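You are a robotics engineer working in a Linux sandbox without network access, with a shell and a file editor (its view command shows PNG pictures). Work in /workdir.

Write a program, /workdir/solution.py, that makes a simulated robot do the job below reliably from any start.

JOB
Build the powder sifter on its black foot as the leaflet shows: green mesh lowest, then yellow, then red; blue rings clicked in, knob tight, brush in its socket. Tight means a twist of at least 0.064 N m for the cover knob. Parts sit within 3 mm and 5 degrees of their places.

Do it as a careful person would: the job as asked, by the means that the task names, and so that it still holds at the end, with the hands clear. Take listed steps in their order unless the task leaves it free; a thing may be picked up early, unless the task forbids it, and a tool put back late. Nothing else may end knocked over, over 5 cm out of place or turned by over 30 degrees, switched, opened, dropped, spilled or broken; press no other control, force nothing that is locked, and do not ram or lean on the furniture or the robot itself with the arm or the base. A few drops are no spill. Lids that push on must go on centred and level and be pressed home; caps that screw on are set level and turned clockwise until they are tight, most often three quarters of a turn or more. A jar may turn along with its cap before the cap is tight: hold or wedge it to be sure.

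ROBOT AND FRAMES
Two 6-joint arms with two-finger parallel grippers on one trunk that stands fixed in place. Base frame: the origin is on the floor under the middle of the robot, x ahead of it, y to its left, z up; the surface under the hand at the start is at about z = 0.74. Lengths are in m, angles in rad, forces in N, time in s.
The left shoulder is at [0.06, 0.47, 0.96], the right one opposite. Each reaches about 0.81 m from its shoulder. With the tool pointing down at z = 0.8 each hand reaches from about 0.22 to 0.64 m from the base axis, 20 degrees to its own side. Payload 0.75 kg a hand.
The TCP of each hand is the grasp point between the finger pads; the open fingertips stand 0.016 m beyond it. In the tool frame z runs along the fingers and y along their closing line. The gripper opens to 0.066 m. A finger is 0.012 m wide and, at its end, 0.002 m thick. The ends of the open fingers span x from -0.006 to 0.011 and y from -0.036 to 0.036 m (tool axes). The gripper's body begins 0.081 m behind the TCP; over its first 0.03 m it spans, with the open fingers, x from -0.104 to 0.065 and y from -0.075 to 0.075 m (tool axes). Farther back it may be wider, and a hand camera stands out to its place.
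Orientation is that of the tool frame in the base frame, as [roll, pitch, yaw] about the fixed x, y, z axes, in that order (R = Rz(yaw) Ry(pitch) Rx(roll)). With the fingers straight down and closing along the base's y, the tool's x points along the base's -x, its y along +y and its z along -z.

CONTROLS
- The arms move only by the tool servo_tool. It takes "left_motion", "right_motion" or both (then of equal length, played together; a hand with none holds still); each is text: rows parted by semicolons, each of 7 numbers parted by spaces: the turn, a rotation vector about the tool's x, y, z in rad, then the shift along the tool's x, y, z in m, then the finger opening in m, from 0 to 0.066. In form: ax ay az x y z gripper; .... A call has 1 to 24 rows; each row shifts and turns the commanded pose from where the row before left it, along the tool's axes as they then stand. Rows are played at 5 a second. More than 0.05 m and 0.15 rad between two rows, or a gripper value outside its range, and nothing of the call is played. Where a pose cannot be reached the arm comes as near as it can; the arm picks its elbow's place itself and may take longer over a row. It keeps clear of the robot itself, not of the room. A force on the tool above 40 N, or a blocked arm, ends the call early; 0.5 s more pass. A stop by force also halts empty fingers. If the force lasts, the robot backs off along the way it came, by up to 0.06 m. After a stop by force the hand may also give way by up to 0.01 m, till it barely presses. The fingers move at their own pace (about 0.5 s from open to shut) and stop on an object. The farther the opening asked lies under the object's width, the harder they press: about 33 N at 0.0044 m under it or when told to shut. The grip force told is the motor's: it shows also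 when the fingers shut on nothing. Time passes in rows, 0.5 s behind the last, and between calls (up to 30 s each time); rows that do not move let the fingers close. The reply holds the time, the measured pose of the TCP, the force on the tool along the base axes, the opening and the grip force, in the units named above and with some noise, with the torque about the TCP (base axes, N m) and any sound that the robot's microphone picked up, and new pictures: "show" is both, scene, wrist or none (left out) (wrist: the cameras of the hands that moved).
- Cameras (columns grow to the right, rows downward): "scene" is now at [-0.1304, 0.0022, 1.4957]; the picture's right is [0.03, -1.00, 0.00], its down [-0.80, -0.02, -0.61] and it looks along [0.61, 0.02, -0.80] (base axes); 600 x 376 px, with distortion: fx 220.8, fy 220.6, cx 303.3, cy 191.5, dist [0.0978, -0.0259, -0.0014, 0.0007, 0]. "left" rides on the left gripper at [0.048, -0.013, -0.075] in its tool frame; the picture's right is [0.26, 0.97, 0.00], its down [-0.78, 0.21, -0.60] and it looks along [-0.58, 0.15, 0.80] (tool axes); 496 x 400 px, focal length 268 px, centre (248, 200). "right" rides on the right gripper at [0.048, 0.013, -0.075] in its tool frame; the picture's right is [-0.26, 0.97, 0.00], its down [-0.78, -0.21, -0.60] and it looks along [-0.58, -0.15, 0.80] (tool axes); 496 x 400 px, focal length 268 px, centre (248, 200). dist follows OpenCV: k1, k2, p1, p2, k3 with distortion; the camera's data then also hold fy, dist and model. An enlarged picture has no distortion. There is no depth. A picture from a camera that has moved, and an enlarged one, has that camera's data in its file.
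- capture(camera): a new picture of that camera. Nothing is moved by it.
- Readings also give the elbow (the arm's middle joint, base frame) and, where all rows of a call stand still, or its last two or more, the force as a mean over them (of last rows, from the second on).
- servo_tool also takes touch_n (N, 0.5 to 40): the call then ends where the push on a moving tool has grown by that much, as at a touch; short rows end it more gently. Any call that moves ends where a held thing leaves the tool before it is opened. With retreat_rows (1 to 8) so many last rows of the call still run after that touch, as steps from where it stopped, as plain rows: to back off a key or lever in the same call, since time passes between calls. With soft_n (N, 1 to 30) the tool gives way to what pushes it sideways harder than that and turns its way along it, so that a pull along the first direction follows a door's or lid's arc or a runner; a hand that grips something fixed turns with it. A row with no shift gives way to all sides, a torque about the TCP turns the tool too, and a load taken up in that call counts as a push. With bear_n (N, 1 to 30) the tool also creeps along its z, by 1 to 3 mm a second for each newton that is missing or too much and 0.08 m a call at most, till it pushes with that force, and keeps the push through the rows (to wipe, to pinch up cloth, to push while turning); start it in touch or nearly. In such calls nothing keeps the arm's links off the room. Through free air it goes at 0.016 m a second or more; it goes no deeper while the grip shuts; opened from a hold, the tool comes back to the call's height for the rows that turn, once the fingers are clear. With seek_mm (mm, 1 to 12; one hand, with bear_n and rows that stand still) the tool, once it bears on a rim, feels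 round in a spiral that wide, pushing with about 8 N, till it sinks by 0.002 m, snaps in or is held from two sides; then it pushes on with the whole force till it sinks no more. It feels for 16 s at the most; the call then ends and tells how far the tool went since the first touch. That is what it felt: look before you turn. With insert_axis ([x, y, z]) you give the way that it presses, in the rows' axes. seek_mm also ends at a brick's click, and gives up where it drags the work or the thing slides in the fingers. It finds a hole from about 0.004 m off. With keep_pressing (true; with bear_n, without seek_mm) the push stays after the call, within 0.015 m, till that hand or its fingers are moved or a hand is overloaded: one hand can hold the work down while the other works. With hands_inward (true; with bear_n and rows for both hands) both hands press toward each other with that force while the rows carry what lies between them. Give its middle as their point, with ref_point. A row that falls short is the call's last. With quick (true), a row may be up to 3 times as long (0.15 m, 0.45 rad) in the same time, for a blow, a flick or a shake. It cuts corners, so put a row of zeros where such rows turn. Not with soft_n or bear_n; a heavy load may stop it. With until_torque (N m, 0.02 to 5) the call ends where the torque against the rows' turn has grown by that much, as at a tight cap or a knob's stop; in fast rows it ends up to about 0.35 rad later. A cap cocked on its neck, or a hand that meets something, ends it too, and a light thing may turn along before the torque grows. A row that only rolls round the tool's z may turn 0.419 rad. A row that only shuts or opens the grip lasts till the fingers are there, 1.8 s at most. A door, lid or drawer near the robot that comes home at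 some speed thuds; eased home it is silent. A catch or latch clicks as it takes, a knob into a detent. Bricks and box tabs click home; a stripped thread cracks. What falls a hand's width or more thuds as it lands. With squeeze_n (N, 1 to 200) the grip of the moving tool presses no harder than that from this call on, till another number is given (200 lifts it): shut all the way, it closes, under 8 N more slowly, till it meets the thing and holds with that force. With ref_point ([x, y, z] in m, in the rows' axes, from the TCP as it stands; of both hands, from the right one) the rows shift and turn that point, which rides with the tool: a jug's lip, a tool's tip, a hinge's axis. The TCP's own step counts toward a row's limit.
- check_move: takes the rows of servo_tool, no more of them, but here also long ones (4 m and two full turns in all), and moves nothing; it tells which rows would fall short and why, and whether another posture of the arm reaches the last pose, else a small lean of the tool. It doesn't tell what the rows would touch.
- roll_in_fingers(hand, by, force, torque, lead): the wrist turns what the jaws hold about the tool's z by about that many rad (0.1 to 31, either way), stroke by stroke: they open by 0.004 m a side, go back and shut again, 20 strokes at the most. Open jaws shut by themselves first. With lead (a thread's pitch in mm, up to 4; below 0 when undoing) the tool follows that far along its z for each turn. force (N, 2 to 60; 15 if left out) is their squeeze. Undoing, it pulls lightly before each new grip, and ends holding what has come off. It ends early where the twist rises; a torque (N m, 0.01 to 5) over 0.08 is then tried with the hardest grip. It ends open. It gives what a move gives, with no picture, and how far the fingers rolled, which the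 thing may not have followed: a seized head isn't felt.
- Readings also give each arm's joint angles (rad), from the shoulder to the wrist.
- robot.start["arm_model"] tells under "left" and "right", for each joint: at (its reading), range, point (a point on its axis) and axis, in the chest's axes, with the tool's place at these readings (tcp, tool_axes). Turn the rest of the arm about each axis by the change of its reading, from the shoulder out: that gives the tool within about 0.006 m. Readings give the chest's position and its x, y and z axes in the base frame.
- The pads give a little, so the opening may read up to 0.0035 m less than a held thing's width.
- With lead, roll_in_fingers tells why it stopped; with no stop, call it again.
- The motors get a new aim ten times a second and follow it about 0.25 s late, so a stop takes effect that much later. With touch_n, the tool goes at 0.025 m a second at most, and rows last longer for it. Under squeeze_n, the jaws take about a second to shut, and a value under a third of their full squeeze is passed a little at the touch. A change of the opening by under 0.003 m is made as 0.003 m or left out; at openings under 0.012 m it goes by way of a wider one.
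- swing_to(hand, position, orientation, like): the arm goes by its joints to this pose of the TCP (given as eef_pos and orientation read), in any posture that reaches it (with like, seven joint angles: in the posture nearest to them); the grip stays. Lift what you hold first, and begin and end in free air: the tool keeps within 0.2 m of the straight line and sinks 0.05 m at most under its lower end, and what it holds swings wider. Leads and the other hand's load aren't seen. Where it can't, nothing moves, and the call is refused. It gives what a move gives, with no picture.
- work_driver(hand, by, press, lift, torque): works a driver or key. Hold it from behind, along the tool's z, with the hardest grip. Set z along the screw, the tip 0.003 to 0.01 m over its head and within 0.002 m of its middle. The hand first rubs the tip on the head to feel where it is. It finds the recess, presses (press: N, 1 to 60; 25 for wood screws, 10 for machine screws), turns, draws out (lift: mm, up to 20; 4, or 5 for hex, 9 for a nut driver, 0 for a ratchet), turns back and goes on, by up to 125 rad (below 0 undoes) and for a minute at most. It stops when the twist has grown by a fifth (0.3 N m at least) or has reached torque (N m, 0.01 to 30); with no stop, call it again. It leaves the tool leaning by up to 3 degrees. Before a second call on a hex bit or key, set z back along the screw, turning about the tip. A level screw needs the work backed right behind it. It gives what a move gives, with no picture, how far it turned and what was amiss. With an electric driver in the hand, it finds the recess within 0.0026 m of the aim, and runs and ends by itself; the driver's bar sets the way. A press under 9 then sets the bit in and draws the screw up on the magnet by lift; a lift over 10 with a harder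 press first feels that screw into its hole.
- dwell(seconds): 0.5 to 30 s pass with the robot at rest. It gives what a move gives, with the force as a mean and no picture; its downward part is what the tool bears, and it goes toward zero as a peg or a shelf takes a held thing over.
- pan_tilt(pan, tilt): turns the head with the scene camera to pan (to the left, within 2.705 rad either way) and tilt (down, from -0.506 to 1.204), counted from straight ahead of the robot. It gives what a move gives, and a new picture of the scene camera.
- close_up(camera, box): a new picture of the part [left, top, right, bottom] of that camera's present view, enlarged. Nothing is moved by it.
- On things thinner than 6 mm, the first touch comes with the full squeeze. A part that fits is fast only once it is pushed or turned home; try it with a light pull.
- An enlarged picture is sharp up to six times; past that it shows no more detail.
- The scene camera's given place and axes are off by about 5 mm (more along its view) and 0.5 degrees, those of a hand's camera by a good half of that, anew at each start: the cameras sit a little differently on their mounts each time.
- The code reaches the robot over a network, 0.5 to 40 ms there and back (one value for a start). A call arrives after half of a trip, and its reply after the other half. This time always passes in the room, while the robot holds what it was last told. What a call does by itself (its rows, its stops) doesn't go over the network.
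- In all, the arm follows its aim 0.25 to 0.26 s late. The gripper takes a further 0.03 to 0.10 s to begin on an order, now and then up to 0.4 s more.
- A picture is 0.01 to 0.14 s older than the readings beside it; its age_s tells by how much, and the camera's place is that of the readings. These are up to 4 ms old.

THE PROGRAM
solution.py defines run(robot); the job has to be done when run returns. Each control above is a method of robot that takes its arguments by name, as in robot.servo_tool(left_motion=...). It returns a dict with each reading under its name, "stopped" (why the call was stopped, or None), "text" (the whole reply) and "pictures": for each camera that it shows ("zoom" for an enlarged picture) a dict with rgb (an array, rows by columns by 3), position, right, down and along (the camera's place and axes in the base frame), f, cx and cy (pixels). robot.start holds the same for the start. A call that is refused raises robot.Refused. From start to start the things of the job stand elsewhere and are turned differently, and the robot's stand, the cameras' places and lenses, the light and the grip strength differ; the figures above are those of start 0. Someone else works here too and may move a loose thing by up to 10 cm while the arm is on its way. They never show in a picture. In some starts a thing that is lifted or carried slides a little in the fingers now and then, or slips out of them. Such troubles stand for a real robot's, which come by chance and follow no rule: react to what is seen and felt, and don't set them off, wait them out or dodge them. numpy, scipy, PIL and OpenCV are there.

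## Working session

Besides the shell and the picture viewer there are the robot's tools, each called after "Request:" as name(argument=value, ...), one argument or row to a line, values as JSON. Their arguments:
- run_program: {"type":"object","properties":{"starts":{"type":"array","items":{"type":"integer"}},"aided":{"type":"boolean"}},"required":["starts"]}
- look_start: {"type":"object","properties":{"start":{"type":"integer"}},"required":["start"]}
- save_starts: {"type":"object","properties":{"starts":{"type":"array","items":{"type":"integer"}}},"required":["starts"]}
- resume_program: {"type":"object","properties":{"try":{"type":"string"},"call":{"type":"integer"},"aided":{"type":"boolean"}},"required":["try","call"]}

Start 0 reads:
t: 0.0
left_eef_pos: [0.3397, 0.0922, 1.0009]
left_orientation: [3.129, -0.013, 3.136]
left_wrist_force: [-0.6, -1.0, -0.6]
left_ft_torque: [-0.01, -0.04, 0.0]
left_width: 0.0659
left_grip_force: 0.2
left_joint angles: [0.932, 0.407, 0.0, 1.201, 0.003, 1.55, 0.927]
left_elbow: [0.1629, 0.3312, 1.2121]
right_eef_pos: [0.4205, -0.2547, 0.9899]
right_orientation: [-3.133, -0.014, -3.138]
right_wrist_force: [0.0, 0.9, -0.4]
right_ft_torque: [-0.02, 0.01, 0.05]
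right_width: 0.0659
right_grip_force: 0.1
right_joint angles: [0.539, 0.232, 0.0, 1.501, 0.0, 1.426, 0.536]
right_elbow: [0.169, -0.4051, 1.2381]
chest position: [0.0001, 0.0001, 0.9601]
chest axes: [[1.0, 0.0, 0.0], [0.0, 1.0, 0.0], [0.0, 0.0, 1.0]]
head pan, tilt: [0.03, 0.92]
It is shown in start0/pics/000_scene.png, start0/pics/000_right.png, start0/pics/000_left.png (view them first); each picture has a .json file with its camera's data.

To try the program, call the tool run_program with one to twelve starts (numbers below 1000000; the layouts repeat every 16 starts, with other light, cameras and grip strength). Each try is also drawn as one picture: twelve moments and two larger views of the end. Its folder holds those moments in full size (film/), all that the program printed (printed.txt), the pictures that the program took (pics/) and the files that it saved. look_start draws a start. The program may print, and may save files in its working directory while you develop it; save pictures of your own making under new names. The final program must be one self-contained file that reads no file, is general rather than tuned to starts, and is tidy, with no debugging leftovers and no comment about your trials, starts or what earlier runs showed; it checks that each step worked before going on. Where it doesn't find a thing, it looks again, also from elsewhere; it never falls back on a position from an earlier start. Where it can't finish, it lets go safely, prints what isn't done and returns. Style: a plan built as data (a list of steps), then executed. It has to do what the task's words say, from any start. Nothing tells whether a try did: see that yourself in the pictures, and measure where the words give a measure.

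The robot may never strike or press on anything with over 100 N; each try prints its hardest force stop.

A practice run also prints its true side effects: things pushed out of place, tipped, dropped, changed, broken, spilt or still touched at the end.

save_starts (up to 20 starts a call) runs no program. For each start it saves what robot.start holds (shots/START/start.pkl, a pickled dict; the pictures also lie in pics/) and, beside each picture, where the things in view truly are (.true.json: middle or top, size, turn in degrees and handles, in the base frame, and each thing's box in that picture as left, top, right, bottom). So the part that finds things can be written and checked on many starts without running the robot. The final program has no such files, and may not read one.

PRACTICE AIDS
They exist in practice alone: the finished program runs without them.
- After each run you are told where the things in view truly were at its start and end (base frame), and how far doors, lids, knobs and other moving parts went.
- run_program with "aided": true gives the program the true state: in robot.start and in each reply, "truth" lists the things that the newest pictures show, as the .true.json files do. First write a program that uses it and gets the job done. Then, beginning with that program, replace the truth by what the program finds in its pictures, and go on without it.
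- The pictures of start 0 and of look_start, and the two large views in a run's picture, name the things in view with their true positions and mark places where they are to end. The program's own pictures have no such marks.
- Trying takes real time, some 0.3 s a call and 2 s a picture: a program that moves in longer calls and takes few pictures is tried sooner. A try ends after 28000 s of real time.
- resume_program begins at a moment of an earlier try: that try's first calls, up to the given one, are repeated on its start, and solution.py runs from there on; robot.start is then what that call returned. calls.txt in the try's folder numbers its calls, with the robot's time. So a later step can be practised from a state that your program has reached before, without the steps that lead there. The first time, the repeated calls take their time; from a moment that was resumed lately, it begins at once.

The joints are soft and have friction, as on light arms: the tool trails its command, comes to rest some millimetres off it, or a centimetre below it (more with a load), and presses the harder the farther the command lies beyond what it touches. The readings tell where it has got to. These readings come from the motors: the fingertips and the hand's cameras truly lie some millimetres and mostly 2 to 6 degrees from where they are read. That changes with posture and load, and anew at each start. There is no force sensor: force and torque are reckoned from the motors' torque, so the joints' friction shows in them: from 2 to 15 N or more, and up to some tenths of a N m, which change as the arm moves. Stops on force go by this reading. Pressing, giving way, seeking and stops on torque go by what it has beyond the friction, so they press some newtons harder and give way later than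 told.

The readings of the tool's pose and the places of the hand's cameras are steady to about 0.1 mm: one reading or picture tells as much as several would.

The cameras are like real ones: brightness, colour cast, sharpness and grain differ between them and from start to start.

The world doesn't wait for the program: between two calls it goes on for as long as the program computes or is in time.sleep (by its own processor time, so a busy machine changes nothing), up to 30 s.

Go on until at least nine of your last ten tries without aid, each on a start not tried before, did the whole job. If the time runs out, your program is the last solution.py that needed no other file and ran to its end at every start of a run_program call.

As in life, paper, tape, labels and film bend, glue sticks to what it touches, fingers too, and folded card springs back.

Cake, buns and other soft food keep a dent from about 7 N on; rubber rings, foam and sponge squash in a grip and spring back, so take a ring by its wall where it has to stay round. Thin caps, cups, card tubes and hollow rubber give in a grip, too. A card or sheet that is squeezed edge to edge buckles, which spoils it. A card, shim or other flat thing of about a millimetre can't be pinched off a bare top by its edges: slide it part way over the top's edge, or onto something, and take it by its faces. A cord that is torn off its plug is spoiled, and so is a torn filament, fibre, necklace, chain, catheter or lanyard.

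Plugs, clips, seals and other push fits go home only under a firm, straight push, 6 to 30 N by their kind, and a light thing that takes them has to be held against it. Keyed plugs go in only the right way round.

```bash
cd /workdir; ls -laR . | head -50; cat start0/pics/*.json; nproc; free -g; python3 -c "import cv2, scipy, numpy; print(cv2.__version__, scipy.__version__, numpy.__version__)"; pip list 2>/dev/null
```

```text
.:
total 16
drwxr-xr-x  4 agent agent 4096 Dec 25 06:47 .
drwxr-xr-x 22 root  root  4096 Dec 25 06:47 ..
drwxr-xr-x  2 agent agent 4096 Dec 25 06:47 pics
drwxr-xr-x  3 agent agent 4096 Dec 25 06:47 start0

./pics:
total 8
drwxr-xr-x 2 agent agent 4096 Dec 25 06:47 .
drwxr-xr-x 4 agent agent 4096 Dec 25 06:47 ..

./start0:
total 12
drwxr-xr-x 3 agent agent 4096 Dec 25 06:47 .
drwxr-xr-x 4 agent agent 4096 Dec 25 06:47 ..
drwxr-xr-x 2 agent agent 4096 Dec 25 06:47 pics

./start0/pics:
total 820
drwxr-xr-x 2 agent agent   4096 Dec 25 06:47 .
drwxr-xr-x 3 agent agent   4096 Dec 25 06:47 ..
-rw-r--r-- 1 agent agent    197 Jan  1  1970 000_left.json
-rw-r--r-- 1 agent agent 275695 Jan  1  1970 000_left.png
-rw-r--r-- 1 agent agent    199 Jan  1  1970 000_right.json
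-rw-r--r-- 1 agent agent 272121 Jan  1  1970 000_right.png
-rw-r--r-- 1 agent agent    276 Jan  1  1970 000_scene.json
-rw-r--r-- 1 agent agent 263617 Jan  1  1970 000_scene.png
{"position": [0.2925, 0.0794, 1.0757], "right": [-0.251, 0.9679, 0.0135], "down": [0.7834, 0.1949, 0.5901], "along": [0.5684, 0.1588, -0.8072], "f": 268.1, "cx": 248.0, "cy": 200.0, "age_s": 0.121}{"position": [0.3738, -0.241, 1.0654], "right": [0.2535, 0.9672, -0.0122], "down": [0.7842, -0.1981, 0.588], "along": [0.5663, -0.1586, -0.8088], "f": 268.1, "cx": 248.0, "cy": 200.0, "age_s": 0.104}{"position": [-0.1304, 0.0022, 1.4957], "right": [0.029, -0.9996, 0.0], "down": [-0.7954, -0.023, -0.6056], "along": [0.6054, 0.0175, -0.7957], "f": 220.8, "cx": 303.3, "cy": 191.5, "fy": 220.6, "dist": [0.0978, -0.0259, -0.0014, 0.0007, 0], "model": "radial", "age_s": 0.104}2
               total        used        free      shared  buff/cache   available
Mem:               3           0           3           0           0           3
Swap:              0           0           0
4.12.0 1.16.1 2.3.5
```

View /workdir/start0/pics/000_scene.png

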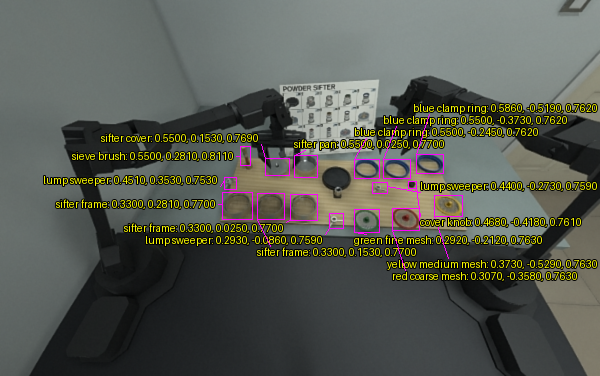

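View /workdir/start0/pics/000_right.png

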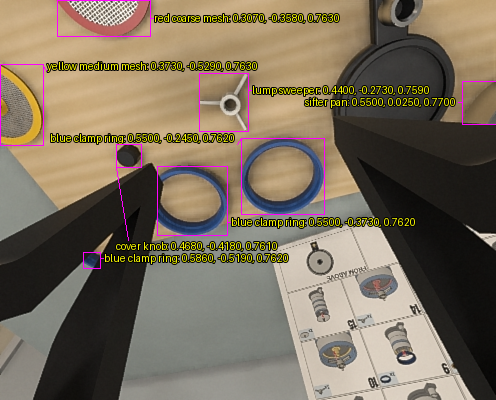

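View /workdir/start0/pics/000_left.png

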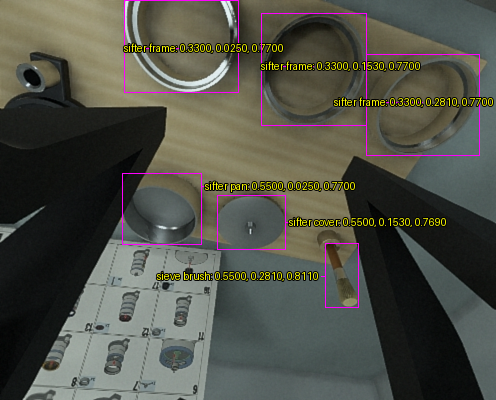

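```bash
cd /workdir; cat > solution.py <<'EOF'
import numpy as np, pickle
from PIL import Image
def run(robot):
    s = robot.start
    print({k:v for k,v in s.items() if k!='pictures'})
    r = robot.close_up(camera='scene', box=[275,72,385,162])
    print(r['text'])
    for b in ([278,78,330,120],[328,78,382,120],[278,115,330,158],[328,115,382,158],[210,140,340,230],[320,140,470,240],[310,155,370,210]):
        r = robot.close_up(camera='scene', box=b)
    print({k:(v if k!='rgb' else v.shape) for k,v in r['pictures']['zoom'].items()})
    for b in ([270,220,440,400],):
        r = robot.close_up(camera='right', box=b)
    r = robot.close_up(camera='left', box=[20,230,230,400])
EOF
```

```text
(no output)
```

Request:
run_program(
  starts=[0],
  aided=true,
)

```text
start 0: the program ran to its end; ended at 0 s after 10 calls; force stops 0; side effects: none; picture: runs/001_start0/film.png
truly, at the start (base frame, m): sifter pan middle [0.55, 0.025, 0.77], turned -90.0 degrees; sifter frame middle [0.33, 0.025, 0.77], turned -90.0 degrees; green fine mesh middle [0.292, -0.212, 0.763], turned 30.0 degrees; lump sweeper middle [0.293, -0.086, 0.759], turned 28.0 degrees; sifter frame middle [0.33, 0.153, 0.77], turned -90.0 degrees; yellow medium mesh middle [0.373, -0.529, 0.763], turned -6.0 degrees; lump sweeper middle [0.451, 0.353, 0.753], turned 150.0 degrees; sifter frame middle [0.33, 0.281, 0.77], turned -90.0 degrees; red coarse mesh middle [0.307, -0.358, 0.763], turned 102.0 degrees; lump sweeper middle [0.44, -0.273, 0.759], turned 133.0 degrees; sifter cover middle [0.55, 0.153, 0.769], turned -90.0 degrees; sieve brush middle [0.55, 0.281, 0.811], turned -90.0 degrees; blue clamp ring middle [0.55, -0.245, 0.762], turned -90.0 degrees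; blue clamp ring middle [0.55, -0.373, 0.762], turned -90.0 degrees; blue clamp ring middle [0.586, -0.519, 0.762], turned -49.0 degrees; cover knob middle [0.468, -0.418, 0.761], turned -178.0 degrees
truly, at the end (base frame, m): sifter pan middle [0.55, 0.025, 0.77], turned -90.0 degrees; sifter frame middle [0.33, 0.025, 0.77], turned -90.0 degrees; green fine mesh middle [0.292, -0.212, 0.763], turned 30.0 degrees; lump sweeper middle [0.293, -0.086, 0.759], turned 28.0 degrees; sifter frame middle [0.33, 0.153, 0.77], turned -90.0 degrees; yellow medium mesh middle [0.373, -0.529, 0.763], turned -6.0 degrees; lump sweeper middle [0.451, 0.353, 0.753], turned 150.0 degrees; sifter frame middle [0.33, 0.281, 0.77], turned -90.0 degrees; red coarse mesh middle [0.307, -0.358, 0.763], turned 102.0 degrees; lump sweeper middle [0.44, -0.273, 0.759], turned 133.0 degrees; sifter cover middle [0.55, 0.153, 0.769], turned -90.0 degrees; sieve brush middle [0.55, 0.281, 0.811], turned -90.0 degrees; blue clamp ring middle [0.55, -0.245, 0.762], turned -90.0 degrees; blue clamp ring middle [0.55, -0.373, 0.762], turned -90.0 degrees; blue clamp ring middle [0.586, -0.519, 0.762], turned -49.0 degrees; cover knob middle [0.468, -0.418, 0.761], turned -178.0 degrees
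 0.023, 0.119], 'yaw': -90.0, 'tilt': 0, 'foot_top_z': [0.752, 0.871]}, {'name': 'blue clamp ring', 'centre': [0.55, -0.245, 0.762], 'size': [0.103, 0.103, 0.019], 'yaw': -90.0, 'tilt': 0, 'foot_top_z': [0.752, 0.771]}, {'name': 'blue clamp ring', 'centre': [0.55, -0.373, 0.762], 'size': [0.103, 0.103, 0.019], 'yaw': -90.0, 'tilt': 0, 'foot_top_z': [0.752, 0.771]}, {'name': 'blue clamp ring', 'centre': [0.586, -0.519, 0.762], 'size': [0.103, 0.103, 0.019], 'yaw': -49.0, 'tilt': 0, 'foot_top_z': [0.752, 0.771]}, {'name': 'cover knob', 'centre': [0.468, -0.418, 0.761], 'size': [0.026, 0.026, 0.018], 'yaw': -178.0, 'tilt': 0, 'foot_top_z': [0.752, 0.77]}], 'arm_model': {'left': {'at': [0.93235, 0.40736, 0.0, 1.20044, 0.00262, 1.55055, 0.9266], 'range': [[-3.05433, 3.05433], [-1.81514, 1.22173], [0.0, 0.0], [0.03491, 3.10669], [-3.05433, 3.05433], [-1.8326, 2.19911], [-3.05433, 3.05433]], 'point': [[0.06, 0.47, -0.048], [0.06, 0.47, 0.0], [0.06, 0.47, 0.0], [0.1634, 0.3307, 0.2519], [0.2825, 0.1702, 0.2445], [0.3421, 0.0899, 0.2408], [0.3408, 0.0912, 0.136]], 'axis': [[0.0, 0.0, -1.0], [0.803, 0.596, 0.0], [0.0, 0.0, 0.0], [0.803, 0.596, 0.0], [-0.5956, 0.8024, 0.037], [0.8029, 0.5961, -0.0027], [0.0121, -0.0118, 0.9999]], 'slides': [False, False, False, False, False, False, False], 'tcp': [0.3398, 0.0923, 0.041], 'tool_axes': [[-0.9999, 0.0048, 0.0114], [0.0049, 0.9999, 0.0118], [-0.0113, 0.0118, -0.9999]]}, 'right': {'at': [0.53861, 0.23283, 0.0, 1.50029, 0.0, 1.42506, 0.53512], 'range': [[-3.05433, 3.05433], [-1.81514, 1.22173], [0.0, 0.0], [0.03491, 3.10669], [-3.05433, 3.05433], [-1.8326, 2.19911], [-3.05433, 3.05433]], 'point': [[0.06, -0.47, -0.0481], [0.06, -0.47, 0.0], [0.06, -0.47, 0.0], [0.1692, -0.4048, 0.2782], [0.3386, -0.3035, 0.2458], [0.4233, -0.2529, 0.2297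], [0.4218, -0.2538, 0.1249]], 'axis': [[0.0, 0.0, 1.0], [-0.513, 0.8584, 0.0], [0.0, 0.0, 0.0], [-0.513, 0.8584, 0.0], [0.8471, 0.5063, -0.1617], [-0.513, 0.8584, 0.0], [-0.0144, -0.0086, -0.9999]], 'slides': [False, False, False, False, False, False, False], 'tcp': [0.4205, -0.2546, 0.0299], 'tool_axes': [[-0.9999, -0.0028, 0.0136], [-0.0029, 1.0, -0.0085], [-0.0136, -0.0086, -0.9999]]}}}
4.32 times; it has an f, cx and cy of its own
{'position': array([-0.1304,  0.0022,  1.4957]), 'right': array([ 0.029 , -0.9996,  0.    ]), 'down': array([-0.7954, -0.023 , -0.6056]), 'along': array([ 0.6054,  0.0175, -0.7957]), 'f': 1514.0, 'cx': 50.5, 'cy': 249.6, 'age_s': 0.124, 'rgb': (377, 600, 3)}
```

Request:
save_starts(
  starts=[0,1,2,3,4,5,6,7,8,9,10,11,12,13,14,15],
)

```text
shots/0: start.pkl, pics/000_scene.true.json, pics/000_right.true.json, pics/000_left.true.json
shots/1: start.pkl, pics/000_scene.true.json, pics/000_right.true.json, pics/000_left.true.json
shots/2: start.pkl, pics/000_scene.true.json, pics/000_right.true.json, pics/000_left.true.json
shots/3: start.pkl, pics/000_scene.true.json, pics/000_right.true.json, pics/000_left.true.json
shots/4: start.pkl, pics/000_scene.true.json, pics/000_right.true.json, pics/000_left.true.json
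shots/5: start.pkl, pics/000_scene.true.json, pics/000_right.true.json, pics/000_left.true.json
shots/6: start.pkl, pics/000_scene.true.json, pics/000_right.true.json, pics/000_left.true.json
shots/7: start.pkl, pics/000_scene.true.json, pics/000_right.true.json, pics/000_left.true.json
shots/8: start.pkl, pics/000_scene.true.json, pics/000_right.true.json, pics/000_left.true.json
shots/9: start.pkl, pics/000_scene.true.json, pics/000_right.true.json, pics/000_left.true.json
shots/10: start.pkl, pics/000_scene.true.json, pics/000_right.true.json, pics/000_left.true.json
shots/11: start.pkl, pics/000_scene.true.json, pics/000_right.true.json, pics/000_left.true.json
shots/12: start.pkl, pics/000_scene.true.json, pics/000_right.true.json, pics/000_left.true.json
shots/13: start.pkl, pics/000_scene.true.json, pics/000_right.true.json, pics/000_left.true.json
shots/14: start.pkl, pics/000_scene.true.json, pics/000_right.true.json, pics/000_left.true.json
shots/15: start.pkl, pics/000_scene.true.json, pics/000_right.true.json, pics/000_left.true.json
```

```bash
cd /workdir; ls -R runs | head -60; cat runs/001_start0/printed.txt | head -c 6000; cat runs/001_start0/calls.txt
```

```text
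runs:
001_start0

runs/001_start0:
calls.txt
film
film.png
pics
printed.txt
solution.py

runs/001_start0/film:
00_0s.png
01_0s.png
02_0s.png
03_0s.png
04_0s.png
05_0s.png
06_0s.png
07_0s.png
08_0s.png
09_0s.png
10_0s.png
11_0s.png

runs/001_start0/pics:
000_left.json
000_left.png
000_right.json
000_right.png
000_scene.json
000_scene.png
001_zoom.json
001_zoom.png
002_zoom.json
002_zoom.png
003_zoom.json
003_zoom.png
004_zoom.json
004_zoom.png
005_zoom.json
005_zoom.png
006_zoom.json
006_zoom.png
007_zoom.json
007_zoom.png
008_zoom.json
008_zoom.png
009_zoom.json
009_zoom.png
010_zoom.json
010_zoom.png
{'stopped': None, 'text': 't: 0.0\nleft_eef_pos: [0.3397, 0.0922, 1.0009]\nleft_orientation: [3.129, -0.013, 3.136]\nleft_wrist_force: [-0.6, -1.0, -0.6]\nleft_ft_torque: [-0.01, -0.04, 0.0]\nleft_width: 0.0659\nleft_grip_force: 0.2\nleft_joint angles: [0.932, 0.407, 0.0, 1.201, 0.003, 1.55, 0.927]\nleft_elbow: [0.1629, 0.3312, 1.2121]\nright_eef_pos: [0.4205, -0.2547, 0.9899]\nright_orientation: [-3.133, -0.014, -3.138]\nright_wrist_force: [0.0, 0.9, -0.4]\nright_ft_torque: [-0.02, 0.01, 0.05]\nright_width: 0.0659\nright_grip_force: 0.1\nright_joint angles: [0.539, 0.232, 0.0, 1.501, 0.0, 1.426, 0.536]\nright_elbow: [0.169, -0.4051, 1.2381]\nchest position: [0.0001, 0.0001, 0.9601]\nchest axes: [[1.0, 0.0, 0.0], [0.0, 1.0, 0.0], [0.0, 0.0, 1.0]]\nhead pan, tilt: [0.03, 0.92]', 't': 0.0, 'left_eef_pos': [0.3397, 0.0922, 1.0009], 'left_orientation': [3.129, -0.013, 3.136], 'left_wrist_force': [-0.6, -1.0, -0.6], 'left_ft_torque': [-0.01, -0.04, 0.0], 'left_width': 0.0659, 'left_grip_force': 0.2, 'left_joint angles': [0.932, 0.407, 0.0, 1.201, 0.003, 1.55, 0.927], 'left_elbow': [0.1629, 0.3312, 1.2121], 'right_eef_pos': [0.4205, -0.2547, 0.9899], 'right_orientation': [-3.133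, -0.014, -3.138], 'right_wrist_force': [0.0, 0.9, -0.4], 'right_ft_torque': [-0.02, 0.01, 0.05], 'right_width': 0.0659, 'right_grip_force': 0.1, 'right_joint angles': [0.539, 0.232, 0.0, 1.501, 0.0, 1.426, 0.536], 'right_elbow': [0.169, -0.4051, 1.2381], 'chest position': [0.0001, 0.0001, 0.9601], 'chest axes': [[1.0, 0.0, 0.0], [0.0, 1.0, 0.0], [0.0, 0.0, 1.0]], 'head pan, tilt': [0.03, 0.92], 'truth': [{'name': 'sifter pan', 'centre': [0.55, 0.025, 0.77], 'size': [0.1, 0.1, 0.036], 'yaw': -90.0, 'tilt': 0, 'foot_top_z': [0.752, 0.788]}, {'name': 'sifter frame', 'centre': [0.33, 0.025, 0.77], 'size': [0.1, 0.1, 0.037], 'yaw': -90.0, 'tilt': 0, 'foot_top_z': [0.752, 0.789]}, {'name': 'green fine mesh', 'centre': [0.292, -0.212, 0.763], 'size': [0.093, 0.093, 0.022], 'yaw': 30.0, 'tilt': 0, 'foot_top_z': [0.752, 0.774]}, {'name': 'lump sweeper', 'centre': [0.293, -0.086, 0.759], 'size': [0.054, 0.063, 0.014], 'yaw': 28.0, 'tilt': 0, 'foot_top_z': [0.752, 0.766]}, {'name': 'sifter frame', 'centre': [0.33, 0.153, 0.77], 'size': [0.1, 0.1, 0.037], 'yaw': -90.0, 'tilt': 0, 'foot_top_z': [0.752, 0.789]}, {'name': 'yellow medium mesh', 'centre': [0.373, -0.529, 0.763], 'size': [0.093, 0.093, 0.022], 'yaw': -6.0, 'tilt': 0, 'foot_top_z': [0.752, 0.774]}, {'name': 'lump sweeper', 'centre': [0.451, 0.353, 0.753], 'size': [0.054, 0.063, 0.014], 'yaw': 150.0, 'tilt': 28, 'foot_top_z': [0.728, 0.778]}, {'name': 'sifter frame', 'centre': [0.33, 0.281, 0.77], 'size': [0.1, 0.1, 0.037], 'yaw': -90.0, 'tilt': 0, 'foot_top_z': [0.752, 0.789]}, {'name': 'red coarse mesh', 'centre': [0.307, -0.358, 0.763], 'size': [0.093, 0.093, 0.022], 'yaw': 102.0, 'tilt': 0, 'foot_top_z': [0.752, 0.774]}, {'name': 'lump sweeper', 'centre': [0.44, -0.273, 0.759], 'size': [0.054, 0.063, 0.014], 'yaw': 133.0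, 'tilt': 0, 'foot_top_z': [0.752, 0.766]}, {'name': 'sifter cover', 'centre': [0.55, 0.153, 0.769], 'size': [0.102, 0.102, 0.034], 'yaw': -90.0, 'tilt': 0, 'foot_top_z': [0.752, 0.786]}, {'name': 'sieve brush', 'centre': [0.55, 0.281, 0.811], 'size': [0.023, 0.023, 0.119], 'yaw': -90.0, 'tilt': 0, 'foot_top_z': [0.752, 0.871]}, {'name': 'blue clamp ring', 'centre': [0.55, -0.245, 0.762], 'size': [0.103, 0.103, 0.019], 'yaw': -90.0, 'tilt': 0, 'foot_top_z': [0.752, 0.771]}, {'name': 'blue clamp ring', 'centre': [0.55, -0.373, 0.762], 'size': [0.103, 0.103, 0.019], 'yaw': -90.0, 'tilt': 0, 'foot_top_z': [0.752, 0.771]}, {'name': 'blue clamp ring', 'centre': [0.586, -0.519, 0.762], 'size': [0.103, 0.103, 0.019], 'yaw': -49.0, 'tilt': 0, 'foot_top_z': [0.752, 0.771]}, {'name': 'cover knob', 'centre': [0.468, -0.418, 0.761], 'size': [0.026, 0.026, 0.018], 'yaw': -178.0, 'tilt': 0, 'foot_top_z': [0.752, 0.77]}], 'arm_model': {'left': {'at': [0.93235, 0.40736, 0.0, 1.20044, 0.00262, 1.55055, 0.9266], 'range': [[-3.05433, 3.05433], [-1.81514, 1.22173], [0.0, 0.0], [0.03491, 3.10669], [-3.05433, 3.05433], [-1.8326, 2.19911], [-3.05433, 3.05433]], 'point': [[0.06, 0.47, -0.048], [0.06, 0.47, 0.0], [0.06, 0.47, 0.0], [0.1634, 0.3307, 0.2519], [0.2825, 0.1702, 0.2445], [0.3421, 0.0899, 0.2408], [0.3408, 0.0912, 0.136]], 'axis': [[0.0, 0.0, -1.0], [0.803, 0.596, 0.0], [0.0, 0.0, 0.0], [0.803, 0.596, 0.0], [-0.5956, 0.8024, 0.037], [0.8029, 0.5961, -0.0027], [0.0121, -0.0118, 0.9999]], 'slides': [False, False, False, False, False, False, False], 'tcp': [0.3398, 0.0923, 0.041], 'tool_axes': [[-0.9999, 0.0048, 0.0114], [0.0049, 0.9999, 0.0118], [-0.0113, 0.0118, -0.9999]]}, 'right': {'at': [0.53861, 0.23283, 0.0, 1.50029, 0.0, 1.42506, 0.53512], 'range': [[-3.05433, 3.05433], [-1.81514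, 1.22173], [0.0, 0.0], [0.03491, 3.10669], [-3.05433, 3.05433], [-1.8326, 2.19911], [-3.05433, 3.05433]], 'point': [[0.06, -0.47, -0.0481], [0.06, -0.47, 0.0], [0.06, -0.47, 0.0], [0.1692, -0.4048, 0.2782], [0.3386, -0.3035, 0.2458], [0.4233, -0.2529, 0.2297], [0.4218, -0.2538, 0.1249]], 'axis': [[0.0, 0.0, 1.0], [-0.513, 0.8584, 0.0], [0.0, 0.0, 0.0], [-0.513, 0.8584, 0.0], [0.8471, 0.5063, -0.1617], [-0.513, 0.8584, 0.0], [-0.0144, -0.0086, -0.9999]], 'slides': [False, False, False, False, False, False, False], 'tcp': [0.4205, -0.2546, 0.0299], 'tool_axes': [[-0.9999, -0.0028, 0.0136], [-0.0029, 1.0, -0.0085], [-0.0136, -0.0086, -0.9999]]}}}
4.32 times; it has an f, cx and cy of its own
{'position': array([-0.1304,  0.0022,  1.4957]), 'right': array([ 0.029 , -0.9996,  0.    ]), 'down': array([-0.7954, -0.023 , -0.6056]), 'along': array([ 0.6054,  0.0175, -0.7957]), 'f': 1514.0, 'cx': 50.5, 'cy': 249.6, 'age_s': 0.124, 'rgb': (377, 600, 3)}
1 0.0 s close_up
2 0.0 s close_up
3 0.1 s close_up
4 0.1 s close_up
5 0.1 s close_up
6 0.1 s close_up
7 0.1 s close_up
8 0.1 s close_up
9 0.1 s close_up
10 0.1 s close_up
```

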